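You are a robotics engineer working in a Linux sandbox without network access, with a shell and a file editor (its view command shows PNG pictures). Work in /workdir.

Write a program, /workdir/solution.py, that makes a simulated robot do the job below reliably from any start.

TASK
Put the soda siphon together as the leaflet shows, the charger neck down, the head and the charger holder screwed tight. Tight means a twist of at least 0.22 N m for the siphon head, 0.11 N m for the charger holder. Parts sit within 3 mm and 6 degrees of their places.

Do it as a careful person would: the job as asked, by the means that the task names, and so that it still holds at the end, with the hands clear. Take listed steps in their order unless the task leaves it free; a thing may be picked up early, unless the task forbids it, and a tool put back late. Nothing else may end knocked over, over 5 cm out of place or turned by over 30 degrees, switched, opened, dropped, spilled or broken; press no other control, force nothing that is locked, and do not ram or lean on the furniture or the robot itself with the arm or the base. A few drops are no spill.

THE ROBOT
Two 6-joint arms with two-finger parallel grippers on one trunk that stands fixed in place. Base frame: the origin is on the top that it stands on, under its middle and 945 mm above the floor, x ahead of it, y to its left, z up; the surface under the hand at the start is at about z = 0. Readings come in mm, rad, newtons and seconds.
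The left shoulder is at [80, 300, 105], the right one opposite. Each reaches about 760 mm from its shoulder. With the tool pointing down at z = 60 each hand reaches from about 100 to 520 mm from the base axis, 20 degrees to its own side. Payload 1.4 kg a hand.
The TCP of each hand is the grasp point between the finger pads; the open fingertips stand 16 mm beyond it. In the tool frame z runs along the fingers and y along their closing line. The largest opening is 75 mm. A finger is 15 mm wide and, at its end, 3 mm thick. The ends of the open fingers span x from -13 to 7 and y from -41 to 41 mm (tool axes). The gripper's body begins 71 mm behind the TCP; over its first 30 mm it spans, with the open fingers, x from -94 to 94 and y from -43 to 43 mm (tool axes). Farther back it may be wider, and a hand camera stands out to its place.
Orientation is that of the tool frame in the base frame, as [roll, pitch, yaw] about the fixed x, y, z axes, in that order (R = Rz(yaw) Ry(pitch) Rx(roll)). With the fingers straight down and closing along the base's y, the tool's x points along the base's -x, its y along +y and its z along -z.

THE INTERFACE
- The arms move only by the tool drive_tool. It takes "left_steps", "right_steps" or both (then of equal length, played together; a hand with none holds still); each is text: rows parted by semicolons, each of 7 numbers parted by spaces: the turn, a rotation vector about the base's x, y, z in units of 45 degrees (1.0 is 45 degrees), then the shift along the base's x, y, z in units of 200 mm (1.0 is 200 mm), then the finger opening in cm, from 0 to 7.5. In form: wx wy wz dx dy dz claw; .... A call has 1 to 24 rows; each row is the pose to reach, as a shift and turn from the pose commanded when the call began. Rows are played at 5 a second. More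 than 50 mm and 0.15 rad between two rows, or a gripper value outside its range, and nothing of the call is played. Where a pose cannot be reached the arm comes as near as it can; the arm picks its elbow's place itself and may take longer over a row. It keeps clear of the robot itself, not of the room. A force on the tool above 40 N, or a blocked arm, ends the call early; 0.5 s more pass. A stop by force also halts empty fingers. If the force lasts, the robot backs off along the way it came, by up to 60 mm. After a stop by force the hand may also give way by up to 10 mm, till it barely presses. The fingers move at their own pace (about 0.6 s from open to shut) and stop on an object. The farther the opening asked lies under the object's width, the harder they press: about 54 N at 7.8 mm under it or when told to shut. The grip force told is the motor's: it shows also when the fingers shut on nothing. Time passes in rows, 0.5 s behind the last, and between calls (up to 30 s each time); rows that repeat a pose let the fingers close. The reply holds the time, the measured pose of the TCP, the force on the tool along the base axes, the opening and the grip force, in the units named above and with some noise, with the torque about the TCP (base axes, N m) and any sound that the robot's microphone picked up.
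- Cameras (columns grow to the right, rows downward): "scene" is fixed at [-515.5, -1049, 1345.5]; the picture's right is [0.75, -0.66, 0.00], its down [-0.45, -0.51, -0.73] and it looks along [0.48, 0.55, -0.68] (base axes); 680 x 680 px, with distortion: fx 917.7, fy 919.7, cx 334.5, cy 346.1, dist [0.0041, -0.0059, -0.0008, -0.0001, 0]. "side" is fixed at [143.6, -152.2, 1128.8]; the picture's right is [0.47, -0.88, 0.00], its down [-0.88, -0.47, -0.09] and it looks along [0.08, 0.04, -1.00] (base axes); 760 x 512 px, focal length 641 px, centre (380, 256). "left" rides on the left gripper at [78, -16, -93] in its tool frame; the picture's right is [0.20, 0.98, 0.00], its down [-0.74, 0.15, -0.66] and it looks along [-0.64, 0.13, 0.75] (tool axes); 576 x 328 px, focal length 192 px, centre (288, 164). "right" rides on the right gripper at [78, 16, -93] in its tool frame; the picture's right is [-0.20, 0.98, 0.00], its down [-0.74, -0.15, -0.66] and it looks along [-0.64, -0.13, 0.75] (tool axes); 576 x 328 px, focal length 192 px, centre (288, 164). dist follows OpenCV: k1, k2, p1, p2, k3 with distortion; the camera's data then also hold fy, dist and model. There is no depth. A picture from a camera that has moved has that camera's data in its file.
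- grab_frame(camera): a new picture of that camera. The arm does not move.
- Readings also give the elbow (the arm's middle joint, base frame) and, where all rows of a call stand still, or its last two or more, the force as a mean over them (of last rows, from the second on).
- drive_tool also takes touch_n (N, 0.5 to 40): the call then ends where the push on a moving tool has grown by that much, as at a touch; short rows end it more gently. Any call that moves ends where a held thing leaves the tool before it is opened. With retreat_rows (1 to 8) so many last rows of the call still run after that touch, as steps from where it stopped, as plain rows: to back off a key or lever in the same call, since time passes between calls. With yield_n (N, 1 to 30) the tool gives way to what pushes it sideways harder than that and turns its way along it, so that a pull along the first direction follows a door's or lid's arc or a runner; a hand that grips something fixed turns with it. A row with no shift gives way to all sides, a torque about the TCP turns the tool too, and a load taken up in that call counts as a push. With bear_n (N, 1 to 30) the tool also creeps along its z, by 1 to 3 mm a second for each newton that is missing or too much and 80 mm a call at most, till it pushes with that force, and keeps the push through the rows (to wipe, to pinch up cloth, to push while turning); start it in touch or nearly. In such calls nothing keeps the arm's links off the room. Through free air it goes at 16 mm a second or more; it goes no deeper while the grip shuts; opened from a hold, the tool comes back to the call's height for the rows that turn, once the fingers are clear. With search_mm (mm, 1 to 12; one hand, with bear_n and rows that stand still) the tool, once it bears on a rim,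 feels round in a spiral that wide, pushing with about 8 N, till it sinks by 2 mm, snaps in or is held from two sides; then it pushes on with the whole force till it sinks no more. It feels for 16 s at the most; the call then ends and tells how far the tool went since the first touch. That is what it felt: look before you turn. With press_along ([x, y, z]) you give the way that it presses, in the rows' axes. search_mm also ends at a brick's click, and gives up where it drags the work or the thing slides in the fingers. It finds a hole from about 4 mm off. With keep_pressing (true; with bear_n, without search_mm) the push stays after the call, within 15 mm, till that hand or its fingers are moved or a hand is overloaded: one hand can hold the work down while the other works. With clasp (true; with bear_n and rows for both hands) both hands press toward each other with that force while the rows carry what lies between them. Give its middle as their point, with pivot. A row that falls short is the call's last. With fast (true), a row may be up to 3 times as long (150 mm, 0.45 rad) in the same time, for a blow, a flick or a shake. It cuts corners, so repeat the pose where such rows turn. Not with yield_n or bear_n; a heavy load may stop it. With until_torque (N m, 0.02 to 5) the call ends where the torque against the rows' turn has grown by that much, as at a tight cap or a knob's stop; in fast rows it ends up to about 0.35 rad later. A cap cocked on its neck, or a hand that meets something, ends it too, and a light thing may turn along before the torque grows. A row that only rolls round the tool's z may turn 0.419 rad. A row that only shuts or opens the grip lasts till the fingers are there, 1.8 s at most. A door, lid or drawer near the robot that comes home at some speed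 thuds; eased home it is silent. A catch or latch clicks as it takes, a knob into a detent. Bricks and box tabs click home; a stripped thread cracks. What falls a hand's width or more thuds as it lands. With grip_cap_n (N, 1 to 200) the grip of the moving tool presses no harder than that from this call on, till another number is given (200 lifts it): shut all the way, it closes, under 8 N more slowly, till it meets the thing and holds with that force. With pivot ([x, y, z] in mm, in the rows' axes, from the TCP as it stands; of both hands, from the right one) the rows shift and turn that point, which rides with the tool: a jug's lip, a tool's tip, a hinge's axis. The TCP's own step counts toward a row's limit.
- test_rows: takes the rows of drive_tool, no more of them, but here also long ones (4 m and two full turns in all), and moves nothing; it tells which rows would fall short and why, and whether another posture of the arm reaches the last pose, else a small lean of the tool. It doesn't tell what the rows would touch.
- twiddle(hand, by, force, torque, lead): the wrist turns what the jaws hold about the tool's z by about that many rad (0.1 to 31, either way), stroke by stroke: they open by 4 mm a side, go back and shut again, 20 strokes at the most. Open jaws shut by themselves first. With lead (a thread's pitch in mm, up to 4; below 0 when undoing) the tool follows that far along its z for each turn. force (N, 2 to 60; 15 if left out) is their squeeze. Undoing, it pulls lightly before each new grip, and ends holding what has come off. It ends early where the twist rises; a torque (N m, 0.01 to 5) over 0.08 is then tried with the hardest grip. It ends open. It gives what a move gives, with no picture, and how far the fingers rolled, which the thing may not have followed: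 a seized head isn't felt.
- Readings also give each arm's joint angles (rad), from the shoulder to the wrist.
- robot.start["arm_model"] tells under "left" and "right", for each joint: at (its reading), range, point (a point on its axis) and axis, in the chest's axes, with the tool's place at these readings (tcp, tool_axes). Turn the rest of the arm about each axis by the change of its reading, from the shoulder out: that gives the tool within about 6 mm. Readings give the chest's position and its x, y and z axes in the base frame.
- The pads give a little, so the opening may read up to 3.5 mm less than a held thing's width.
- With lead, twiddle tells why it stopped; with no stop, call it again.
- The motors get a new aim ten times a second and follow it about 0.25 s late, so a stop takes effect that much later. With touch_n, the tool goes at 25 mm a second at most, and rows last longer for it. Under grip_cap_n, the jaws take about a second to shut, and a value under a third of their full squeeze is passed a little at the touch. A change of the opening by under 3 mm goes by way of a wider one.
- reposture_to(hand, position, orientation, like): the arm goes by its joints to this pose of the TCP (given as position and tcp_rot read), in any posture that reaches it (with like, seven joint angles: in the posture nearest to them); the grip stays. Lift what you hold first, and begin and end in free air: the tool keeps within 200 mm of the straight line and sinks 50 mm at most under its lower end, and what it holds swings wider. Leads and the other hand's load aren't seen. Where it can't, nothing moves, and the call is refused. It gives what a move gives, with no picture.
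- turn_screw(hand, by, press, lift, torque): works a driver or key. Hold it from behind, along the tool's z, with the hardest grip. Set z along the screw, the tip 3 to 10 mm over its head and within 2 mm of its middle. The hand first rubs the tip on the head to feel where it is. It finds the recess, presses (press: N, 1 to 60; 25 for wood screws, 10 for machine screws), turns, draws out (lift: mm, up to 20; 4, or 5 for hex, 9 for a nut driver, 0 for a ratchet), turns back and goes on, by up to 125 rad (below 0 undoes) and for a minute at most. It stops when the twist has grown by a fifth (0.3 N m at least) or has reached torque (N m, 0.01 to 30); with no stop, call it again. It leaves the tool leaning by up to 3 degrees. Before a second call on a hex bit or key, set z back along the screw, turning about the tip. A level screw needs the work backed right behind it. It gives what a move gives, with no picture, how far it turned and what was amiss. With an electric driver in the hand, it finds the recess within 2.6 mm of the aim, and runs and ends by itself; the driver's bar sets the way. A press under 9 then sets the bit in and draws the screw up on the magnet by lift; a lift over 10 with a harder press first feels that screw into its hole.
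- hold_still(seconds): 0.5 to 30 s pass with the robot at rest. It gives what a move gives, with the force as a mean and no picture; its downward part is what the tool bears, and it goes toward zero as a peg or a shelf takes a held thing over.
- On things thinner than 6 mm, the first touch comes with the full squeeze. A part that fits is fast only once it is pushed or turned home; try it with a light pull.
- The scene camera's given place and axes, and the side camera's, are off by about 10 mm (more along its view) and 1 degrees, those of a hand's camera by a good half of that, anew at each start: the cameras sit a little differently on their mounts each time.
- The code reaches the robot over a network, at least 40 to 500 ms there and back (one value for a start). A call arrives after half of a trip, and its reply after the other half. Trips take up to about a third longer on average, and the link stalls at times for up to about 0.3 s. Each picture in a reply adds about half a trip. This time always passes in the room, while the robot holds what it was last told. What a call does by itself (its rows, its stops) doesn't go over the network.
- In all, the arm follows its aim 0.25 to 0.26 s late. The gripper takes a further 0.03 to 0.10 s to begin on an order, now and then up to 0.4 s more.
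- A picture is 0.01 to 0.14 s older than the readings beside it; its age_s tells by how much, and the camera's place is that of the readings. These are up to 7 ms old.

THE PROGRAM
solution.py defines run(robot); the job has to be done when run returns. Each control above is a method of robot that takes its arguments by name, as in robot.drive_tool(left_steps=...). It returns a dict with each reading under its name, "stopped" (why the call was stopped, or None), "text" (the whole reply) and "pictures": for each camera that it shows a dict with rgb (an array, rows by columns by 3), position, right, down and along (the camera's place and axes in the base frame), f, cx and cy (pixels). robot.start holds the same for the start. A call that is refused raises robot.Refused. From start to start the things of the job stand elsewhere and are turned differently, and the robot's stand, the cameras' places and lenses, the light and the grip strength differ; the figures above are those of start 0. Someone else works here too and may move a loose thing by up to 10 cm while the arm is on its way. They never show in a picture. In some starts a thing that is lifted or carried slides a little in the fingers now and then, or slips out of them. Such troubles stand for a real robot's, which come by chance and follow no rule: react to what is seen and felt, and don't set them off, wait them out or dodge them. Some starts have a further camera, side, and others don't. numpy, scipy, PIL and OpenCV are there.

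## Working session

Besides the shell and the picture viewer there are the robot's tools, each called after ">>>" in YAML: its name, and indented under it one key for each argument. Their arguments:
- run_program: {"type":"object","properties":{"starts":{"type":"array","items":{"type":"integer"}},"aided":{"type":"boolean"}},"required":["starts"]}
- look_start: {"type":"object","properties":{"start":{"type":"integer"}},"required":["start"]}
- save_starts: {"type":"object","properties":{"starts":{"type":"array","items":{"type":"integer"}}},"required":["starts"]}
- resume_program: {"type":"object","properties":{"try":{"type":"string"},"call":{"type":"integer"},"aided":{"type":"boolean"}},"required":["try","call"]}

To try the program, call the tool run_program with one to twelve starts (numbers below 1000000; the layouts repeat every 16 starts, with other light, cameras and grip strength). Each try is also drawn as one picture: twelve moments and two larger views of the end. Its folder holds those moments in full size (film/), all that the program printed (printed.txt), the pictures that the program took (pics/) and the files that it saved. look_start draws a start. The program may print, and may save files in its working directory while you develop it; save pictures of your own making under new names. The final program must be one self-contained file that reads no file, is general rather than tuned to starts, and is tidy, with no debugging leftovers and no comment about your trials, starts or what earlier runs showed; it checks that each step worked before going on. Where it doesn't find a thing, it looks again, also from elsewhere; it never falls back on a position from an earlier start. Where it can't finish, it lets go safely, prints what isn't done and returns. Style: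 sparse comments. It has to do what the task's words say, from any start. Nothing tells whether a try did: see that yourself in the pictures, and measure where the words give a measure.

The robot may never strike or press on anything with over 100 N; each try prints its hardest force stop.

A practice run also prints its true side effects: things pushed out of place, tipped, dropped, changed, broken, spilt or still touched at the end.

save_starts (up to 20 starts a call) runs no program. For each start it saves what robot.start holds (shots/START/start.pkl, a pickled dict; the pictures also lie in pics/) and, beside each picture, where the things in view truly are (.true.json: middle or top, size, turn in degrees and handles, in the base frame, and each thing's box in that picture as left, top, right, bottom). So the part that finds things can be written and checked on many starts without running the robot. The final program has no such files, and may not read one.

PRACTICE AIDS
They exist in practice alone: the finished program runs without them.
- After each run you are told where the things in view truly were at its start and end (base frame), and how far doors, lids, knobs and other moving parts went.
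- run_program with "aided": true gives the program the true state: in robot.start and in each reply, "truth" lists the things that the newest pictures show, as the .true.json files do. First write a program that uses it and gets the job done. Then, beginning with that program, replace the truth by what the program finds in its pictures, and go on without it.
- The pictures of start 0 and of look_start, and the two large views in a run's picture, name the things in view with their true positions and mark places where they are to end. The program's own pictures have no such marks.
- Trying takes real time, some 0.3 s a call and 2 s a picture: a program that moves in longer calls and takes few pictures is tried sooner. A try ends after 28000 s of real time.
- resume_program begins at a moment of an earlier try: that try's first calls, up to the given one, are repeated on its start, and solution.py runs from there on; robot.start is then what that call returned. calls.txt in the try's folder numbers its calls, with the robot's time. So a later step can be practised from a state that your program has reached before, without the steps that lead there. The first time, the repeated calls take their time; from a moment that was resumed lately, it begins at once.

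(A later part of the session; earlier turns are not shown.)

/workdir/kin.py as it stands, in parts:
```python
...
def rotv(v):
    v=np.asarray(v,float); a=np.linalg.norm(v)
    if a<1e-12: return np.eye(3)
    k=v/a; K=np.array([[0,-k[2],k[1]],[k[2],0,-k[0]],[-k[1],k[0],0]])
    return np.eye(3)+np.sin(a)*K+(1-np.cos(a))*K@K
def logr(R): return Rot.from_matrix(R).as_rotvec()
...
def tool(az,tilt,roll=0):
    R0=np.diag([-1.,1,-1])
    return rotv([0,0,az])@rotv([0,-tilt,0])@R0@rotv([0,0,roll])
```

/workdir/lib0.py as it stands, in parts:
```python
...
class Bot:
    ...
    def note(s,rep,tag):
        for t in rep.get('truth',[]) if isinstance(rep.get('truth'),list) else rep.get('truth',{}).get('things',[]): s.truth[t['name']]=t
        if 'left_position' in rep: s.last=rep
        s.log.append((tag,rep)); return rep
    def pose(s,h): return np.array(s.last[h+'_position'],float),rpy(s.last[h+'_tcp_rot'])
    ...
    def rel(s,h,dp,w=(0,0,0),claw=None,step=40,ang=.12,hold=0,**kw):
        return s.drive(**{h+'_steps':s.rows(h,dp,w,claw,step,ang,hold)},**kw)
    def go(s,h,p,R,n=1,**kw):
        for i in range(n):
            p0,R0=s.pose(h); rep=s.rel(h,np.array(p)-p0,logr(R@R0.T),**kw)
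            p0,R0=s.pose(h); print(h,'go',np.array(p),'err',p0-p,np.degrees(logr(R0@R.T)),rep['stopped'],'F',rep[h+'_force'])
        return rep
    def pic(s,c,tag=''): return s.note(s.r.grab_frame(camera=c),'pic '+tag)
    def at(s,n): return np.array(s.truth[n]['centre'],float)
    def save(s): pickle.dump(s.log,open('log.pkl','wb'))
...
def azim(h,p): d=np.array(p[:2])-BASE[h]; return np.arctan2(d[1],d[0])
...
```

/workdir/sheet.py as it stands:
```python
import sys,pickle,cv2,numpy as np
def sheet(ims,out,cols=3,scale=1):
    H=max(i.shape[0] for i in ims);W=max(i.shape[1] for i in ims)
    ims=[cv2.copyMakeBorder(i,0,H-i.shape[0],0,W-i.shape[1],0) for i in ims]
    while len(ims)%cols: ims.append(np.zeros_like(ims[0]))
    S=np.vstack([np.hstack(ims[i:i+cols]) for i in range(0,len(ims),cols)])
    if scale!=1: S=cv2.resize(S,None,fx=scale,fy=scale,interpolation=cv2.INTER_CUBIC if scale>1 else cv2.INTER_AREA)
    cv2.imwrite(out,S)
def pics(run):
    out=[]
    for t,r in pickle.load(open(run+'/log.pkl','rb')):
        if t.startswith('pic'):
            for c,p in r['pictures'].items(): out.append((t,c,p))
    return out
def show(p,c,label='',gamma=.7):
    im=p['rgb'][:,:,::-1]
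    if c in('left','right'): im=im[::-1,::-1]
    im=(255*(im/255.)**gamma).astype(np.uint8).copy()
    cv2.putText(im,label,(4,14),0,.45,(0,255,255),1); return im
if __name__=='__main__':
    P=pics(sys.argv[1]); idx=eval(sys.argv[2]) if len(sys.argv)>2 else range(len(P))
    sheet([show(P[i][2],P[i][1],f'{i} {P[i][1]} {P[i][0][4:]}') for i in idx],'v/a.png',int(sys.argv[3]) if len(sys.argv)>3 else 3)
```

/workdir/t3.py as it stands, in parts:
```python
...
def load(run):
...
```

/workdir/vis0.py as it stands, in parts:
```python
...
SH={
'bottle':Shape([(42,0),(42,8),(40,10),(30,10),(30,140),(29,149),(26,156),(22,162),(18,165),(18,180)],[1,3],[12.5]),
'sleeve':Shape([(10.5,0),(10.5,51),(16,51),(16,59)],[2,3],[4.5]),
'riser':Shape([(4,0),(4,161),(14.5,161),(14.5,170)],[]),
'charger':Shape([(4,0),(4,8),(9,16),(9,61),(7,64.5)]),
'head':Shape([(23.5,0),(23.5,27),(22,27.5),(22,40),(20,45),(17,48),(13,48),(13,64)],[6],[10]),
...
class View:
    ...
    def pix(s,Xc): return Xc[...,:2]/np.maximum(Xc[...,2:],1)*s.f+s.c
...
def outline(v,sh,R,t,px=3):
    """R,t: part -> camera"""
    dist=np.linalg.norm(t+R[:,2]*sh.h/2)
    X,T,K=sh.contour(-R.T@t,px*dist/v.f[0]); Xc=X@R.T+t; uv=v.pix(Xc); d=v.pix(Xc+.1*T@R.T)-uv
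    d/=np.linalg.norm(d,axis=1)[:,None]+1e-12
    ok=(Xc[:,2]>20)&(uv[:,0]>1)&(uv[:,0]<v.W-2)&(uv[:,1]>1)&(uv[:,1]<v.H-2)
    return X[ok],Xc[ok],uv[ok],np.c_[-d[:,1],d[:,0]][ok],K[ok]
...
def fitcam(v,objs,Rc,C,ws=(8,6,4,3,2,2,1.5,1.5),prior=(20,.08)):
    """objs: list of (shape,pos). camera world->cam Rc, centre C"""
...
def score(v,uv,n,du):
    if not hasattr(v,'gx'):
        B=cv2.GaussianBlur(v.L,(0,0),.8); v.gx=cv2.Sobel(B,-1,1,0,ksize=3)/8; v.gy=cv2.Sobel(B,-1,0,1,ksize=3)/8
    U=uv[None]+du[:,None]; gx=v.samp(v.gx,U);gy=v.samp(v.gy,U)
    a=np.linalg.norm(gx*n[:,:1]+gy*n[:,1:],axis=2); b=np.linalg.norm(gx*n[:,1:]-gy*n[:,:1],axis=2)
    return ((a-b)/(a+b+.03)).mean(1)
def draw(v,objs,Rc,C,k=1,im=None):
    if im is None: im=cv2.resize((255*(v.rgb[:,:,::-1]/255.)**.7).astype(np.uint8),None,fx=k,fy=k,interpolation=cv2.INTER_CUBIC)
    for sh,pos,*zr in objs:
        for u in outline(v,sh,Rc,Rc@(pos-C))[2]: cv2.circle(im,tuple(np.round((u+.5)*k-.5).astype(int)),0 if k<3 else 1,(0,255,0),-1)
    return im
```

```bash
cd /workdir; cat > t4.py <<'E'
from t3 import *
from scipy.optimize import least_squares
ZM={'riser':46,'charger':16}
def staged(d,rng=36):
    v=d['v'];XX=[];UU=[];WW=[]
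    for nme in d['T']:
        X,Xc,uv,n,K=outline(v,SH[nme],v.R,v.R@(d['T'][nme]-v.C),3)
        m=X[:,2]>ZM.get(nme,-1)
        if m.sum()<12: continue
        g=np.arange(-rng,rng+1,1.5); du=np.stack(np.meshgrid(g,g),-1).reshape(-1,2); best=(-1,)
        c=uv[m].mean(0)
        for k in(.94,1,1.06):
          for a in (-.04,0,.04):
            U=(uv[m]-c)@(k*rotv([0,0,a])[:2,:2])+c
            s=score(v,U,n[m],du); j=s.argmax()
            if s[j]>best[0]: best=(s[j],U+du[j])
        if best[0]>.33: XX.append(Xc[m]);UU.append(best[1]);WW.append(np.full(m.sum(),best[0]**2*(20/m.sum())**.5))
    if not XX: return v.R,v.C
    XX=np.vstack(XX);UU=np.vstack(UU);WW=np.concatenate(WW)[:,None]
    f=lambda x:np.r_[((v.pix(XX@rotv(x[3:]).T+x[:3])-UU)*WW).ravel(),x[:3]/20,x[3:]/.08]
    x=least_squares(f,np.zeros(6),loss='soft_l1',f_scale=.5,x_scale=[1,1,1,.005,.005,.005]).x
    x=least_squares(f,x,loss='cauchy',f_scale=.5,x_scale=[1,1,1,.005,.005,.005]).x
    Rc=rotv(x[3:])@v.R
    return Rc,v.C-Rc.T@x[:3]
def objs_of(d): return [(SH[n],p)+((ZM[n],) if n in ZM else ()) for n,p in d['T'].items()]
if __name__=='__main__':
    D,st=load(sys.argv[1]); ims=[]
    for i,d in enumerate(D):
        v=d['v']; objs=objs_of(d)
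        Rc,C=staged(d); Rc,C,H,q,n=fitcam(v,objs,Rc,C,ws=(4,3,3,2,2,1.5,1.5))
        print(i,d['tag'],'dC',C-v.C,'rot(tool)',np.degrees(d['R'].T@logr(Rc.T@v.R)),round(q,2),n)
        ims.append(draw(v,objs,Rc,C)[::-1,::-1]); d['fit']=(Rc,C,H,q,n)
    sheet([ims[i] for i in [7,15,16,19,20,21]],'v/a.png')
    pickle.dump([d['fit'] for d in D],open(sys.argv[1]+'/fit.pkl','wb'))
E
time python3 t4.py runs/004_start9
```

```text
0 pic siphon bottle 250 50 0 0 dC [-6.58  3.11  8.52] rot(tool) [ 0.25 -2.98  1.66] 0.67 59
1 pic siphon bottle 220 30 0 0 dC [-1.05 -4.46  6.72] rot(tool) [-0.08 -0.94  1.37] 0.69 142
2 pic siphon bottle 200 45 20 0 dC [-0.03 -4.4   7.96] rot(tool) [-0.03 -0.83  1.31] 0.67 140
3 pic riser tube 210 45 30 0 dC [ 1.26 -3.18  5.41] rot(tool) [-0.61 -1.91  1.42] 0.54 126
4 pic riser tube 165 50 40 0 dC [ 1.76 -3.34  6.2 ] rot(tool) [-0.56 -1.59  1.27] 0.53 188
5 pic measuring sleeve 200 20 0 0 dC [  7.09 -11.62   3.49] rot(tool) [ 1.38 -0.16  1.04] 0.54 426
6 pic measuring sleeve 100 20 0 0 dC [  4.18 -10.2   -0.9 ] rot(tool) [ 0.71 -0.76  1.29] 0.46 480
7 pic measuring sleeve 50 30 40 0 dC [  3.57 -10.24   0.34] rot(tool) [ 0.82 -0.9   1.25] 0.42 495
8 pic measuring sleeve 50 40 10 0 dC [  3.03 -10.2    0.13] rot(tool) [ 0.73 -0.97  1.39] 0.42 496
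9 pic measuring sleeve 200 20 0 0 dC [  5.58 -11.91   2.75] rot(tool) [ 1.3  -0.28  1.25] 0.53 418
10 pic siphon bottle 260 45 0 0 dC [-8.15 -2.96  5.1 ] rot(tool) [2.8  2.64 0.41] 0.55 146
11 pic siphon bottle 200 45 20 0 dC [-5.65 -1.82  1.23] rot(tool) [2.83 2.4  0.3 ] 0.63 217
12 pic siphon bottle 150 50 70 0 dC [-9.42 -3.92 -4.89] rot(tool) [2.85 1.05 0.13] 0.68 199
13 pic siphon bottle 150 30 120 0 dC [-3.73 -1.29  6.81] rot(tool) [ 2.26  2.47 -0.32] 0.66 226
14 pic siphon head 200 20 0 0 dC [ 5.76 -7.5   0.24] rot(tool) [ 0.78  1.38 -0.67] 0.52 433
15 pic siphon head 110 10 0 0 dC [ 4.41 -8.13  0.23] rot(tool) [ 1.14  1.65 -1.66] 0.38 499
16 pic siphon head 100 30 0 -40 dC [ 1.92 -8.86 -5.2 ] rot(tool) [ 2.07 -0.47 -1.62] 0.5 511
17 pic siphon head 40 45 60 -40 dC [ 5.29 -9.65 -5.62] rot(tool) [ 1.32 -0.82 -1.8 ] 0.53 436
18 pic siphon head 200 20 0 0 dC [ 4.36 -8.21 -0.94] rot(tool) [ 1.    1.22 -0.93] 0.53 428
19 pic charger holder 160 20 0 0 dC [  0.79 -13.15 -10.79] rot(tool) [-0.39 -1.51 -2.33] 0.36 351
20 pic charger holder 50 45 40 0 dC [-2.3  -1.89 -2.81] rot(tool) [ 1.66  1.05 -0.68] 0.46 379
21 pic charger holder 50 45 0 0 dC [-4.57 -2.14 -2.54] rot(tool) [ 1.79  0.86 -0.71] 0.47 335
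22 pic charger holder 200 45 0 0 dC [-13.42  -9.87   9.03] rot(tool) [3.37 2.21 0.28] 0.42 171
real	0m38.666s
user	0m36.724s
sys	0m5.373s
```

View /workdir/v/a.png

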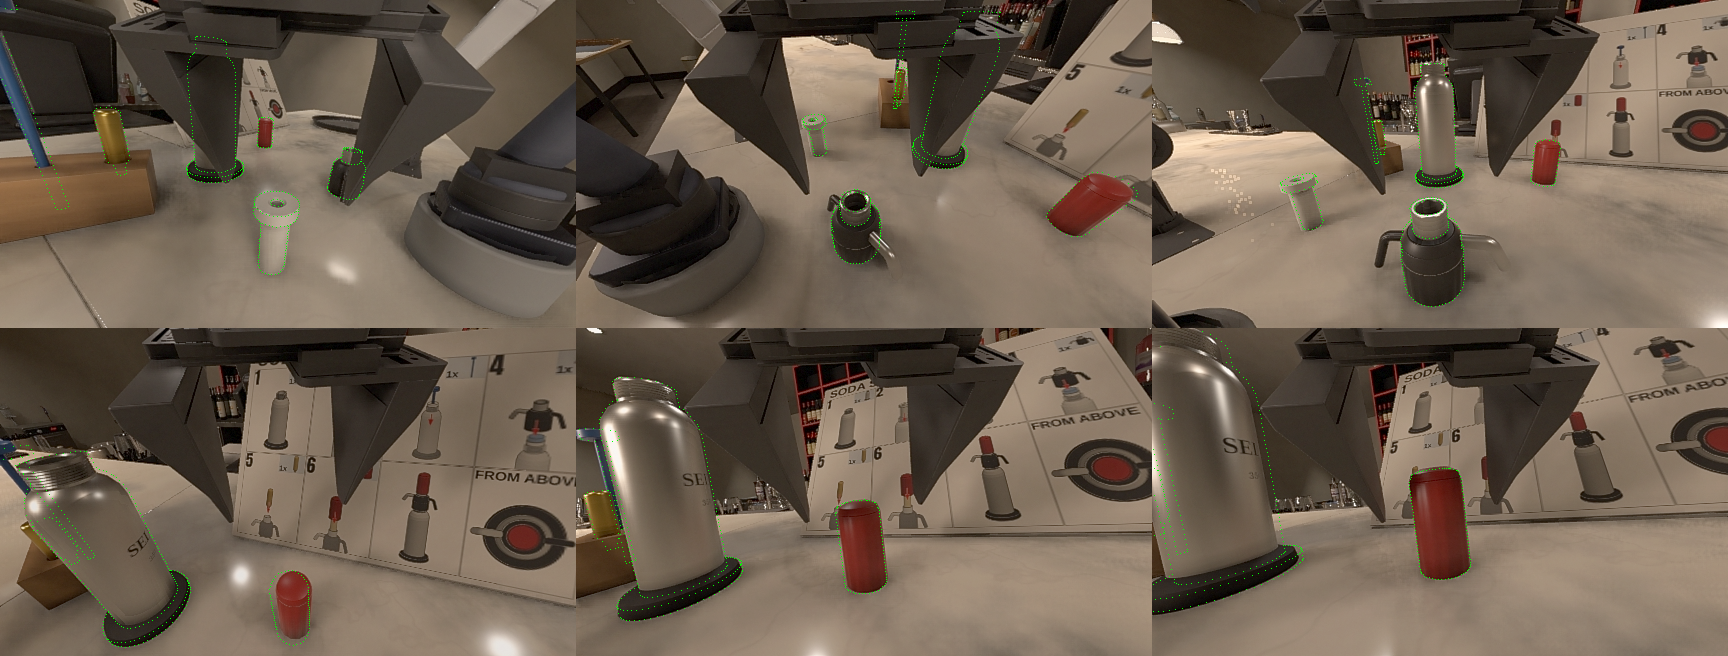

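```bash
cd /workdir; cat > e3.py <<'E'
def run(robot):
    b=Bot(robot)
    for h in('left','right'):
        p,R=b.pose(h); b.go(h,[p[0],p[1],215],tool(0,D(25)))
    home={'left':([280,330,300],tool(0,D(45))),'right':([280,-330,300],tool(0,D(45)))}
    for h in home: b.go(h,*home[h])
    def view(h,name,z,tilt,back,daz=0,roll=0):
        p=b.at(name); p[2]=z; R=tool(azim(h,p)+D(daz),D(tilt),D(roll))
        b.go(h,p-back*R[:,2],R); b.pic(h,f'{name} {z} {tilt} {back} {daz}')
    for h,sg in(('left',1),('right',-1)):
        b.go(h,[300,sg*450,260],tool(sg*.6,D(30)))
        b.go(h,[200,sg*520,80],tool(sg*1.0,D(-10)))
        for c in(7.5,5,3,1,0):
            b.rel(h,[0,0,0],claw=c,hold=4); b.note(robot.grab_frame(camera=h),f'fing {c}')
        b.rel(h,[0,0,0],claw=7.5,hold=4)
        b.go(h,[300,sg*450,260],tool(sg*.6,D(30)))
        b.go(h,*home[h])
        for z,t,bk,da in[(230,25,0,0),(220,25,50,40),(220,25,50,-40),(230,45,30,-45),(230,45,30,0),(230,45,30,45),(330,50,60,0),(200,30,130,0),(160,40,130,0),(180,55,120,0),(200,20,50,0)]:
            view(h,'siphon bottle',z,t,bk,da)
        b.go(h,*home[h])
    b.save()
E
cat kin.py lib0.py e3.py > solution.py
```

```text
(no output)
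```

>>> run_program:
  starts: [9,25,4,15]
  aided: true

```text
start 9: the program ran to its end; ended at 89 s after 80 calls; force stops 0; side effects: none; picture: runs/005_start9/film.png
truly, at the start (base frame, mm): siphon bottle middle [317.0, 21.0, 90.0], turned 40.0 degrees; measuring sleeve middle [143.0, 109.0, 30.0], turned -176.0 degrees; riser tube middle [339.0, 183.0, 91.0], turned -119.0 degrees; gas charger middle [314.0, 140.0, 68.0], turned -119.0 degrees; siphon head middle [132.0, -58.0, 32.0], turned 104.0 degrees; charger holder middle [349.0, -144.0, 33.0], turned 3.0 degrees; parts block middle [339.0, 183.0, 26.0], turned -119.0 degrees; leaflet middle [541.0, -218.0, 133.0], turned -89.0 degrees; round tray middle [270.0, -650.0, 12.0], turned -90.0 degrees; napkin caddy middle [725.0, 415.0, -59.0], turned -90.0 degrees
truly, at the end (base frame, mm): siphon bottle middle [317.0, 21.0, 90.0], turned 40.0 degrees; measuring sleeve middle [143.0, 109.0, 30.0], turned -176.0 degrees; riser tube middle [339.0, 183.0, 91.0], turned -119.0 degrees; gas charger middle [314.0, 140.0, 68.0], turned -119.0 degrees; siphon head middle [132.0, -58.0, 32.0], turned 104.0 degrees; charger holder middle [349.0, -144.0, 33.0], turned 3.0 degrees; parts block middle [339.0, 183.0, 26.0], turned -119.0 degrees; leaflet middle [541.0, -218.0, 133.0], turned -89.0 degrees; round tray middle [270.0, -650.0, 12.0], turned -90.0 degrees
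r [-4.72 -4.11 -2.92] [-0.45 -1.1  13.14] None F [-0.6, -0.2, -1.0]
left go [317.87  42.2  251.21] err [ 1.33  0.3  -2.51] [0.61 0.49 0.08] None F [2.1, -1.1, 1.7]
left go [302.63  36.6  251.21] err [1.17 0.4  0.49] [-0.19 -0.26 -0.92] None F [0.4, 0.0, 1.3]
left go [295.8   21.87 251.21] err [-1.3   1.23 -0.31] [-0.23 -0.08  0.2 ] None F [-0.2, 2.2, -3.2]
left go [285.86  54.81 368.57] err [-0.16 -2.31  0.73] [ 0.   -0.28  0.81] None F [-1.4, 0.4, -2.9]
left go [272.96  68.81 312.58] err [ 2.44 -2.81 10.62] [-2.97 -2.82 -0.31] None F [0.4, -1.4, 3.2]
left go [260.39  82.46 259.59] err [-0.79 -0.46 -0.89] [ 0.32  0.51 -0.26] None F [0.7, -0.9, 1.8]
left go [250.4   93.3  248.83] err [ 0.8   1.2  -0.43] [0.25 0.48 0.19] None F [1.3, -2.2, 2.1]
left go [305.41  33.58 246.98] err [-0.31  1.02 -0.28] [-0.14 -0.69 -0.09] None F [-2.4, 2.6, -2.7]
left go [280 330 300] err [ 0.  -0.1 -1.1] [-0.07  0.37  0.03] None F [-0.7, -1.2, -1.3]
right go [ 300 -450  260] err [-0.5  1.9 -1.2] [ 0.53 -0.25  0.99] None F [-0.8, 0.7, -1.9]
right go [ 200 -520   80] err [ 1.  -1.1  3.5] [-0.19 -0.08 -0.31] None F [-1.1, 1.1, 0.0]
right go [ 300 -450  260] err [-2.8  1.  -5.1] [ 0.53  0.72 -0.19] None F [-1.6, 0.4, -0.5]
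right go [ 280 -330  300] err [ 1. -2.  4.] [-0.07 -0.32 -0.39] None F [-0.1, -0.9, 1.8]
right go [317.  21. 230.] err [ 2.5 -0.1  1.6] [ 0.41 -0.09 -0.32] None F [-1.7, -2.8, -2.6]
right go [317.49  -0.13 265.32] err [ -2.09   9.33 -17.52] [  0.33  -0.49 -16.32] None F [-0.6, -1.0, -1.9]
right go [296.28  16.85 265.32] err [ 9.02 -3.85 -7.52] [ 0.9  -0.4  25.92] None F [0.1, -1.8, -0.3]
right go [295.92  18.67 251.21] err [-0.42  0.13 -1.41] [-0.33  0.5   0.04] None F [1.6, 1.4, 1.8]
right go [303.74   4.44 251.21] err [-0.74  0.46 -0.21] [ 0.11 -0.01 -0.74] None F [-0.7, -0.4, -0.7]
right go [319.33  -0.08 251.21] err [-0.13 -0.42  1.09] [ 0.25 -0.4   0.12] None F [-2.6, -1.0, -2.6]
right go [288.27 -14.88 368.57] err [ 0.93 -0.22  0.53] [0.62 0.1  0.21] None F [-1.9, -2.0, -3.3]
right go [276.38 -29.74 312.58] err [ 3.82  4.14 15.22] [ 4.93 -3.6   0.23] None F [-1.3, -3.2, -4.0]
right go [264.77 -44.23 259.59] err [ 0.13  1.73 -0.79] [-0.7   0.24 -0.32] None F [1.6, 1.2, 1.7]
right go [255.56 -55.73 248.83] err [-0.36 -1.37 -0.83] [-0.2  -0.07 -0.1 ] None F [0.5, 0.1, 1.9]
right go [306.31   7.65 246.98] err [-2.91 -4.65  0.02] [ 2.25 -1.68  0.26] None F [0.8, 0.8, 0.8]
right go [ 280 -330  300] err [-0.4  0.4 -1.4] [-0.02  0.82 -0.23] None F [0.0, 1.5, -0.8]

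start 25: the program ran to its end; ended at 104 s after 80 calls; force stops 0; side effects: none; picture: runs/005_start25/film.png
truly, at the start (base frame, mm): siphon bottle middle [317.0, 21.0, 90.0], turned 40.0 degrees; measuring sleeve middle [143.0, 109.0, 30.0], turned -176.0 degrees; riser tube middle [339.0, 183.0, 91.0], turned -119.0 degrees; gas charger middle [314.0, 140.0, 68.0], turned -119.0 degrees; siphon head middle [132.0, -58.0, 32.0], turned 104.0 degrees; charger holder middle [349.0, -144.0, 33.0], turned 3.0 degrees; parts block middle [339.0, 183.0, 26.0], turned -119.0 degrees; leaflet middle [541.0, -218.0, 133.0], turned -89.0 degrees; round tray middle [270.0, -650.0, 12.0], turned -90.0 degrees; napkin caddy middle [725.0, 415.0, -59.0], turned -90.0 degrees
truly, at the end (base frame, mm): siphon bottle middle [317.0, 21.0, 90.0], turned 40.0 degrees; measuring sleeve middle [143.0, 109.0, 30.0], turned -176.0 degrees; riser tube middle [339.0, 183.0, 91.0], turned -119.0 degrees; gas charger middle [314.0, 140.0, 68.0], turned -119.0 degrees; siphon head middle [132.0, -58.0, 32.0], turned 104.0 degrees; charger holder middle [349.0, -144.0, 33.0], turned 3.0 degrees; parts block middle [339.0, 183.0, 26.0], turned -119.0 degrees; leaflet middle [541.0, -218.0, 133.0], turned -89.0 degrees; round tray middle [270.0, -650.0, 12.0], turned -90.0 degrees
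2 -5.51 -2.62] [-0.2  -0.39 16.09] None F [-1.1, 1.0, -2.0]
left go [317.87  42.2  251.21] err [ 0.83  0.5  -1.31] [0.44 0.5  0.02] None F [-2.5, 0.3, -1.5]
left go [302.63  36.6  251.21] err [ 0.27 -0.5  -0.21] [-0.18 -0.36 -0.38] None F [0.3, -0.6, 0.7]
left go [295.8   21.87 251.21] err [-0.3   0.53  0.59] [-0.15 -0.09 -0.06] None F [-0.4, 1.3, -2.5]
left go [285.86  54.81 368.57] err [-0.76  0.19  0.63] [ 0.   -0.62  0.2 ] None F [-2.1, 1.3, -2.8]
left go [272.96  68.81 312.58] err [ 2.24 -2.61 10.12] [-2.52 -2.88 -0.09] None F [0.9, 0.3, -0.2]
left go [260.39  82.46 259.59] err [ 0.71 -1.26 -1.89] [ 0.31  0.69 -0.08] None F [0.4, -1.5, 2.1]
left go [250.4   93.3  248.83] err [-0.8   0.7  -0.23] [-0.35  0.37  0.  ] None F [1.7, -0.4, 2.2]
left go [305.41  33.58 246.98] err [-0.51  1.22 -1.58] [ 0.1  -0.53 -0.18] None F [-2.3, 1.5, -3.5]
left go [280 330 300] err [ 1.4 -2.3  0.6] [-0.27  0.54 -0.  ] None F [0.5, 0.1, -0.2]
right go [ 300 -450  260] err [ 1.2  2.7 -1.6] [ 0.12 -0.32  0.87] None F [-0.9, 0.9, -1.8]
right go [ 200 -520   80] err [ 0.5 -1.2  2.3] [-0.18  0.12 -0.28] None F [0.9, -0.5, 1.1]
right go [ 300 -450  260] err [-0.4 -1.3 -1.6] [ 0.93  0.59 -0.19] None F [-0.8, -0.2, -1.3]
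right go [ 280 -330  300] err [-1.2 -0.7  1.3] [-0.43 -0.44 -0.52] None F [-0.8, -0.6, 2.7]
right go [317.  21. 230.] err [ 2.3 -1.  -0.8] [ 0.47 -0.48 -0.27] None F [-1.7, -3.0, -2.2]
right go [317.49  -0.13 265.32] err [ -1.99  11.03 -17.62] [  0.07  -0.2  -18.32] None F [-1.7, -1.3, -1.3]
right go [296.28  16.85 265.32] err [  8.32  -2.45 -11.12] [ 0.33 -0.15 24.18] None F [1.1, 1.1, 0.9]
right go [295.92  18.67 251.21] err [-0.32 -1.07  0.99] [0.06 0.09 0.08] None F [0.5, 2.1, 0.2]
right go [303.74   4.44 251.21] err [-1.04  1.56  0.09] [-0.02 -0.17 -0.15] None F [-0.9, -1.0, -0.6]
right go [319.33  -0.08 251.21] err [-1.13 -0.32  1.19] [ 0.23 -0.2  -0.25] None F [-3.1, -1.1, -2.4]
right go [288.27 -14.88 368.57] err [ 1.23 -1.02  1.43] [ 0.57 -0.05  0.77] None F [2.2, 0.4, 3.6]
right go [276.38 -29.74 312.58] err [ 4.12  3.64 14.42] [ 4.69 -3.44 -0.29] None F [-2.1, -2.5, -2.3]
right go [264.77 -44.23 259.59] err [ 0.03  1.03 -0.99] [-0.5   0.49 -0.29] None F [1.4, 1.4, 1.7]
right go [255.56 -55.73 248.83] err [-1.26 -0.07 -0.03] [-0.35 -0.08  0.05] None F [0.5, 0.0, 0.4]
right go [306.31   7.65 246.98] err [-3.01 -3.15  0.32] [ 1.98 -1.55  0.18] None F [-1.9, -2.9, -3.5]
right go [ 280 -330  300] err [ 1.6 -1.4 -3.2] [0.07 0.88 0.04] None F [0.4, 0.4, -0.1]

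start 4: the program ran to its end; ended at 95 s after 80 calls; force stops 0; side effects: none; picture: runs/005_start4/film.png
truly, at the start (base frame, mm): siphon bottle middle [244.0, -1.0, 90.0], turned -156.0 degrees; measuring sleeve middle [313.0, 121.0, 30.0], turned 167.0 degrees; riser tube middle [422.0, 216.0, 91.0], turned -90.0 degrees; gas charger middle [424.0, 168.0, 68.0], turned -86.0 degrees; siphon head middle [361.0, -64.0, 32.0], turned -113.0 degrees; charger holder middle [270.0, -137.0, 33.0], turned 24.0 degrees; parts block middle [420.0, 218.0, 26.0], turned -86.0 degrees; leaflet middle [530.0, -171.0, 133.0], turned -88.0 degrees; round tray middle [270.0, -650.0, 12.0], turned -90.0 degrees; napkin caddy middle [725.0, 415.0, -59.0], turned -90.0 degrees; short straw middle [706.0, 575.0, -52.0], turned -75.0 degrees
truly, at the end (base frame, mm): siphon bottle middle [244.0, -1.0, 90.0], turned -156.0 degrees; measuring sleeve middle [313.0, 121.0, 30.0], turned 167.0 degrees; riser tube middle [422.0, 216.0, 91.0], turned -90.0 degrees; gas charger middle [424.0, 168.0, 68.0], turned -86.0 degrees; siphon head middle [361.0, -64.0, 32.0], turned -113.0 degrees; charger holder middle [270.0, -137.0, 33.0], turned 24.0 degrees; parts block middle [420.0, 218.0, 26.0], turned -86.0 degrees; leaflet middle [530.0, -171.0, 133.0], turned -88.0 degrees; round tray middle [270.0, -650.0, 12.0], turned -90.0 degrees
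5.32] err [-5.05 -1.3  -1.82] [-0.01 -0.55 10.55] None F [-0.6, 0.0, -0.6]
left go [248.97  19.62 251.21] err [ 0.33 -0.82 -1.21] [ 0.52  0.36 -0.3 ] None F [1.7, -0.3, 0.5]
left go [232.94  17.1  251.21] err [ 1.46  0.4  -0.31] [-0.21 -0.39 -0.2 ] None F [0.4, 0.6, 0.0]
left go [223.38   3.97 251.21] err [0.02 0.93 0.49] [-0.11 -0.36 -0.3 ] None F [0.4, 2.4, -2.2]
left go [220.03  38.22 368.57] err [-2.23 -0.42 -0.17] [-0.13 -0.15  0.44] None F [-1.5, 0.9, -2.7]
left go [210.1   54.46 312.58] err [ 1.9  -3.76 10.62] [-3.06 -2.07  0.08] None F [0.8, -1.2, 1.6]
left go [200.42  70.3  259.59] err [-0.02  0.2  -2.19] [ 0.41  0.44 -0.27] None F [1.4, -0.5, 1.6]
left go [192.73  82.87 248.83] err [-0.03  0.13  0.17] [0.08 0.07 0.12] None F [0.8, 1.2, 0.8]
left go [235.08  13.59 246.98] err [ 0.62  1.21 -0.28] [-0.3  -0.6  -0.01] None F [-0.3, 1.4, -3.0]
left go [280 330 300] err [-0.4 -0.9 -1.4] [-0.15  0.77  0.18] None F [-0.9, -0.2, -1.3]
right go [ 300 -450  260] err [ 0.7  0.5 -0.9] [-0.   -0.58  0.44] None F [-1.5, 1.3, -3.1]
right go [ 200 -520   80] err [ 0.6 -0.4  3.1] [-0.04  0.22 -0.06] None F [-1.5, 1.9, -0.2]
right go [ 300 -450  260] err [-3.  -0.5 -6.2] [ 1.06  1.05 -0.34] None F [-0.8, -0.8, -3.2]
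right go [ 280 -330  300] err [ 1.4 -2.1  3.7] [-0.43 -0.89 -0.64] None F [-1.0, -1.8, -0.2]
right go [244.  -1. 230.] err [ 1.9  1.3 -0.2] [ 0.71 -0.34  0.01] None F [-1.4, -0.8, -2.4]
right go [247.08 -21.9  265.32] err [-0.98  7.8  -6.92] [ 0.74 -0.69 -6.58] None F [2.3, 1.3, 1.8]
right go [223.95  -7.67 265.32] err [ 2.05 -5.03 -3.22] [ 0.67  0.75 10.54] None F [0.5, -0.7, -1.2]
right go [223.36  -5.91 251.21] err [ 0.34  0.81 -0.21] [-0.32  0.36 -0.35] None F [0.2, -0.3, -0.4]
right go [232.88 -19.07 251.21] err [-0.88  0.67 -0.21] [ 0.2  -0.29 -0.35] None F [0.0, 0.4, -0.5]
right go [248.91 -21.64 251.21] err [-0.11 -1.26  0.09] [ 0.12 -0.12  0.26] None F [-2.8, -0.8, -1.8]
right go [219.91 -40.14 368.57] err [ 0.79 -1.26  0.93] [0.52 0.05 0.06] None F [-0.6, -1.8, -3.0]
right go [209.93 -56.36 312.58] err [1.87 3.46 9.22] [ 3.28 -1.71 -0.03] None F [1.3, -0.3, 1.3]
right go [200.21 -72.17 259.59] err [ 0.29  1.17 -2.09] [-0.92  0.59 -0.19] None F [0.5, 1.8, 1.6]
right go [192.48 -84.72 248.83] err [-0.68 -0.78 -0.33] [-0.28 -0.24 -0.18] None F [0.2, 0.7, 2.2]
right go [235.04 -15.56 246.98] err [-0.64 -0.44 -0.68] [0.68 0.13 0.31] None F [-1.9, -3.0, -3.4]
right go [ 280 -330  300] err [-0.6  0.2 -1. ] [-0.02  0.77  0.07] None F [-0.2, 0.5, 2.6]

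start 15: the program ran to its end; ended at 93 s after 80 calls; force stops 0; side effects: none; picture: runs/005_start15/film.png
truly, at the start (base frame, mm): siphon bottle middle [222.0, 10.0, 90.0], turned -1.0 degrees; measuring sleeve middle [460.0, 42.0, 30.0], turned -35.0 degrees; riser tube middle [246.0, 167.0, 91.0], turned -88.0 degrees; gas charger middle [248.0, 117.0, 68.0], turned -88.0 degrees; siphon head middle [183.0, -190.0, 32.0], turned -41.0 degrees; charger holder middle [309.0, -3.0, 33.0], turned 121.0 degrees; leaflet middle [517.0, -338.0, 133.0], turned -89.0 degrees; parts block middle [246.0, 167.0, 26.0], turned -88.0 degrees; napkin caddy middle [725.0, 315.0, -59.0], turned -90.0 degrees
truly, at the end (base frame, mm): siphon bottle middle [222.0, 10.0, 90.0], turned -1.0 degrees; measuring sleeve middle [460.0, 42.0, 30.0], turned -35.0 degrees; riser tube middle [246.0, 167.0, 91.0], turned -88.0 degrees; gas charger middle [248.0, 117.0, 68.0], turned -88.0 degrees; siphon head middle [183.0, -190.0, 32.0], turned -41.0 degrees; charger holder middle [309.0, -3.0, 33.0], turned 121.0 degrees; leaflet middle [517.0, -338.0, 133.0], turned -89.0 degrees; parts block middle [246.0, 167.0, 26.0], turned -88.0 degrees
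  30.76 265.32] err [-2.86 -2.86 -2.22] [-0.35 -0.61  6.89] None F [-0.1, -0.7, 0.2]
left go [227.78  30.41 251.21] err [0.62 0.39 0.29] [0.55 0.38 0.13] None F [-1.2, 0.6, -1.6]
left go [211.65  28.52 251.21] err [ 0.25  0.08 -1.11] [-0.3  -0.47 -0.32] None F [0.4, -0.7, 2.2]
left go [201.59  15.78 251.21] err [-0.19  0.82 -0.41] [-0.06  0.04  0.01] None F [0.6, 0.9, -1.4]
left go [199.58  50.13 368.57] err [-1.38 -1.13  0.13] [-0.43 -0.09 -0.06] None F [-1.4, -0.1, -3.8]
left go [190.3   66.75 312.58] err [ 2.2  -3.15 10.72] [-3.49 -2.14 -0.08] None F [0.1, -1.0, 2.4]
left go [181.25  82.95 259.59] err [ 0.55  0.35 -1.29] [0.57 0.4  0.27] None F [0.1, -0.5, 1.1]
left go [174.06  95.82 248.83] err [ 0.64 -0.02 -1.23] [0.39 0.35 0.22] None F [0.8, -0.2, 1.3]
left go [213.66  24.93 246.98] err [-1.16  0.47 -0.68] [-0.33 -0.59 -0.46] None F [-1.4, 1.7, -2.5]
left go [280 330 300] err [-0.9 -1.6  0.9] [-0.23  0.19  0.27] None F [-0.1, -1.1, -0.9]
right go [ 300 -450  260] err [-0.2  1.1 -0.7] [ 0.14 -0.19  0.84] None F [-0.1, 0.9, -1.3]
right go [ 200 -520   80] err [1.  0.1 1.2] [-0.35 -0.05 -0.3 ] None F [-0.1, -0.4, 0.1]
right go [ 300 -450  260] err [-0.4 -0.4 -0.9] [0.41 0.46 0.01] None F [1.4, -1.7, 2.2]
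right go [ 280 -330  300] err [-0.3 -2.1  1.7] [ 0.27 -0.09 -0.74] None F [1.2, -0.6, 2.0]
right go [222.  10. 230.] err [ 0.8  0.1 -0.4] [ 0.28 -0.53 -0.14] None F [-0.3, -0.2, -0.7]
right go [226.54 -10.64 265.32] err [-2.04  4.04 -7.42] [ 0.15 -0.32 -6.05] None F [-2.8, -2.7, -3.1]
right go [202.46   1.94 265.32] err [ 3.24 -1.14 -3.62] [ 1.04 -0.06  5.73] None F [1.7, 2.4, 2.7]
right go [201.76   3.65 251.21] err [ 0.14  0.55 -1.71] [-0.73  0.21  0.04] None F [0.4, 1.3, 1.1]
right go [212.18  -8.8  251.21] err [-2.58  0.4   0.89] [ 0.21 -0.04 -0.32] None F [-0.7, 0.0, 0.2]
right go [228.35 -10.24 251.21] err [ 1.25 -1.16 -0.41] [ 0.02 -0.15 -0.15] None F [-1.1, -0.8, -1.3]
right go [200.71 -30.74 368.57] err [0.39 0.44 0.63] [0.81 0.02 0.66] None F [0.5, -1.7, -2.7]
right go [191.9  -47.61 312.58] err [1.9  2.61 7.72] [ 2.95 -1.46 -0.28] None F [-0.4, -0.5, -0.9]
right go [183.3  -64.06 259.59] err [ 0.   -0.34 -0.09] [-0.85  0.37  0.02] None F [-0.1, 1.3, 1.5]
right go [176.47 -77.12 248.83] err [ 0.43  0.82 -0.83] [-0.09  0.06  0.04] None F [-0.2, 0.1, 1.3]
right go [214.08  -5.16 246.98] err [-0.18 -1.34  0.42] [ 0.67 -0.45  0.05] None F [-1.4, -2.4, -2.2]
right go [ 280 -330  300] err [-2.3  0.4 -3. ] [-0.02  1.    0.02] None F [0.5, 1.5, -0.5]
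```

```bash
cd /workdir; cat > t5.py <<'E'
from sheet import *
L=pickle.load(open('runs/005_start9/log.pkl','rb'))
ims=[]
for t,r in L:
    if 'left_position' in r: last=r
    if t.startswith('fing'):
        for c,p in r['pictures'].items():
            print(t,c,last[c+'_gripper_width'])
            if t in('fing 7.5','fing 3','fing 0'): ims.append(show(p,c,t,.55)[0:230,90:500])
sheet([ims[i] for i in(0,3,1,4,2,5)],'v/a.png',2,2)
E
python3 t5.py
```

```text
fing 7.5 left 75.1
fing 5 left 50.2
fing 3 left 30.2
fing 1 left 9.9
fing 0 left 0.0
fing 7.5 right 75.0
fing 5 right 50.1
fing 3 right 30.1
fing 1 right 10.2
fing 0 right 0.0
```

View /workdir/v/a.png

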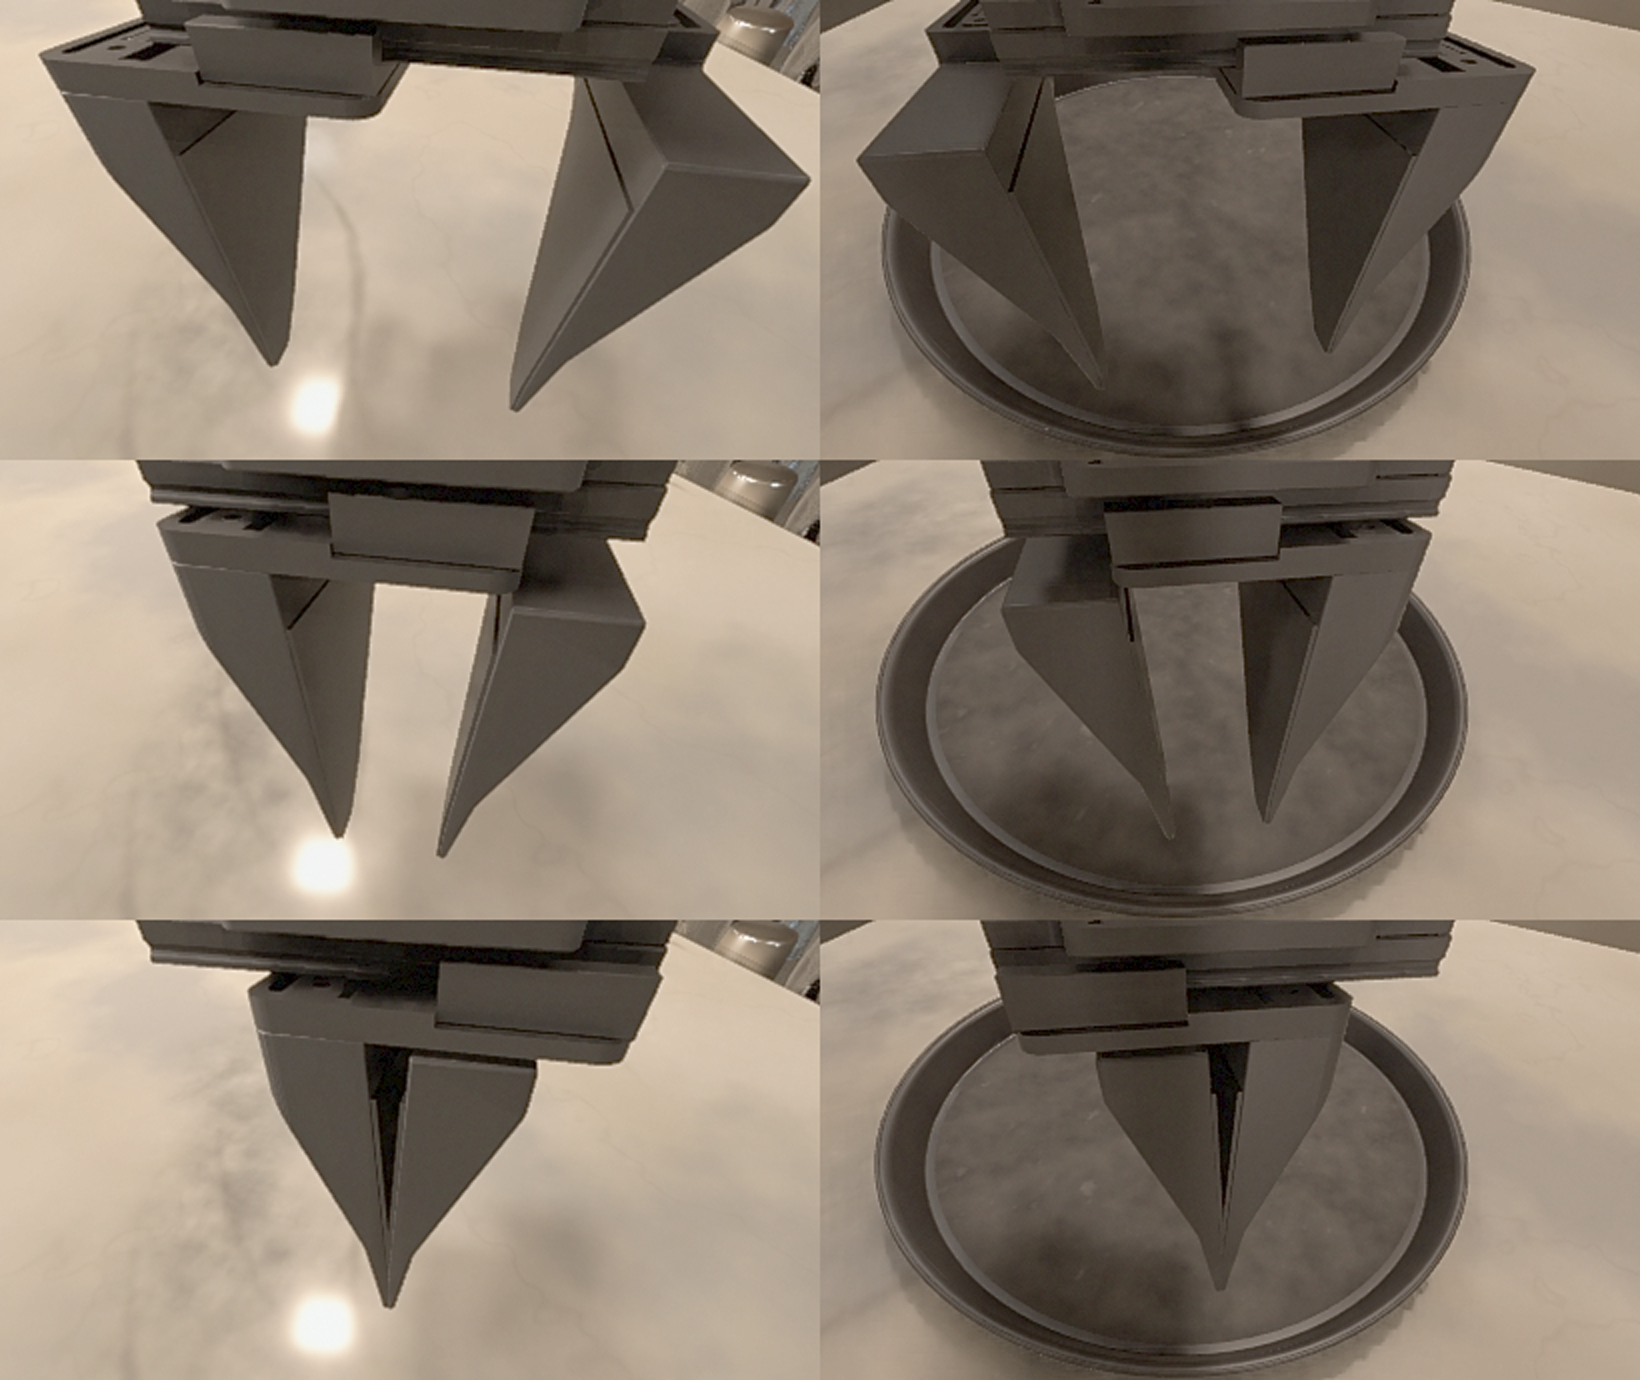

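```bash
cd /workdir; cat > t6.py <<'E'
from t3 import *
L=pickle.load(open('runs/005_start9/log.pkl','rb'))
for h in('left','right'):
    Cs=[];Rs=[]
    for run in('005_start9','005_start25','005_start4','005_start15'):
        D,st=load('runs/'+run)
        Cs.append(np.mean([d['R'].T@(d['v'].C-d['p']) for d in D if d['h']==h],0)); Rs.append(np.mean([d['v'].R@d['R'] for d in D if d['h']==h],0))
    print(h,np.array(Cs)); np.set_printoptions(precision=4); print(np.mean(Rs,0), logr(np.mean(Rs,0)),D[0]['v'].f); np.set_printoptions(precision=2)
    if h=='left': C=np.mean(Cs,0);R=np.mean(Rs,0)
pts={'A tip':[(272,366),(338,377),(386,386)],'A farkink':[(290,340),(353,352)],'A outkink':[(232,310),(308,325),(368,335)],'A outcorner':[(112,178),(205,180),(275,180)],'A intop':[(180,155),(289,170),(373,180)],'A outtop':[(62,93),(175,103),(258,111)],
'B tip':[(515,410),(441,396),(390,386)],'B farkink':[(510,385),(441,368)],'B outkink':[(565,362),(476,342),(412,335)],'B oc1':[(783,213),(628,205),(528,188)],'B oc2':[(809,180),(645,164),(536,155)],'B intop':[(632,208),(499,197),(404,183)],'B ftop':[(665,165),(511,155),(411,146)],'B back':[(703,72),(610,80)]}
def ray(x,y):
    u=575-((x+.5)/2-.5+90);v=327-((y+.5)/2-.5); d=R.T@np.array([(u-287.5)/192.4,(v-163.5)/192.4,1]); return d/np.linalg.norm(d)
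for k,pp in pts.items():
    sg=1 if k[0]=='A' else -1; A=np.zeros((3,3));b=np.zeros(3)
    for (x,y),w in zip(pp,(75,30.2,0)):
        d=ray(x,y);P=np.eye(3)-np.outer(d,d);A+=P;b+=P@(C-[0,sg*w/2,0])
    print(k,np.linalg.solve(A,b))
for k,(x,y),yy in(('A fartop',(307,117),37.5),('B fartop',(576,78),-37.5),('A farkink',(290,340),37.5),('B farkink',(510,385),-37.5)):
    d=ray(x,y); print(k,C+d*(yy-C[1])/d[1])
E
python3 t6.py
```

```text
left [[ 78.15 -16.22 -93.04]
 [ 77.53 -15.73 -92.56]
 [ 78.03 -15.71 -92.99]
 [ 78.1  -15.6  -93.03]]
[[ 0.2031  0.9792 -0.0002]
 [-0.7384  0.153  -0.6567]
 [-0.643   0.1336  0.7541]] [ 0.5998  0.4878 -1.3036] [192.4 192.4]
right [[ 77.1   15.9  -92.76]
 [ 78.39  15.93 -93.61]
 [ 78.06  15.35 -93.58]
 [ 77.78  15.34 -93.21]]
[[-0.2029  0.9792  0.0001]
 [-0.7386 -0.153  -0.6566]
 [-0.6429 -0.1332  0.7543]] [ 0.5148  0.6325 -1.6898] [192.4 192.4]
A tip [15.56  0.27  8.39]
A farkink [ 4.15 -1.15  9.09]
A outkink [ 17.88   4.04 -18.38]
A outcorner [ 13.05  22.11 -53.33]
A intop [ 15.89   1.27 -59.2 ]
A outtop [ 15.09  20.5  -68.53]
B tip [16.   -1.41  7.82]
B farkink [ 4.84 -0.44 10.69]
B outkink [ 15.68  -7.48 -18.02]
B oc1 [ 16.28 -25.36 -60.13]
B oc2 [ 15.78 -25.24 -65.67]
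B intop [ 15.96  -4.93 -58.58]
B ftop [ 16.6   -5.81 -65.84]
B back [-51.55 -33.41 -59.55]
A fartop [-42.57  37.5  -45.34]
B fartop [-38.56 -37.5  -61.47]
A farkink [ 2.31 37.5  11.21]
B farkink [  6.76 -37.5    9.41]
```

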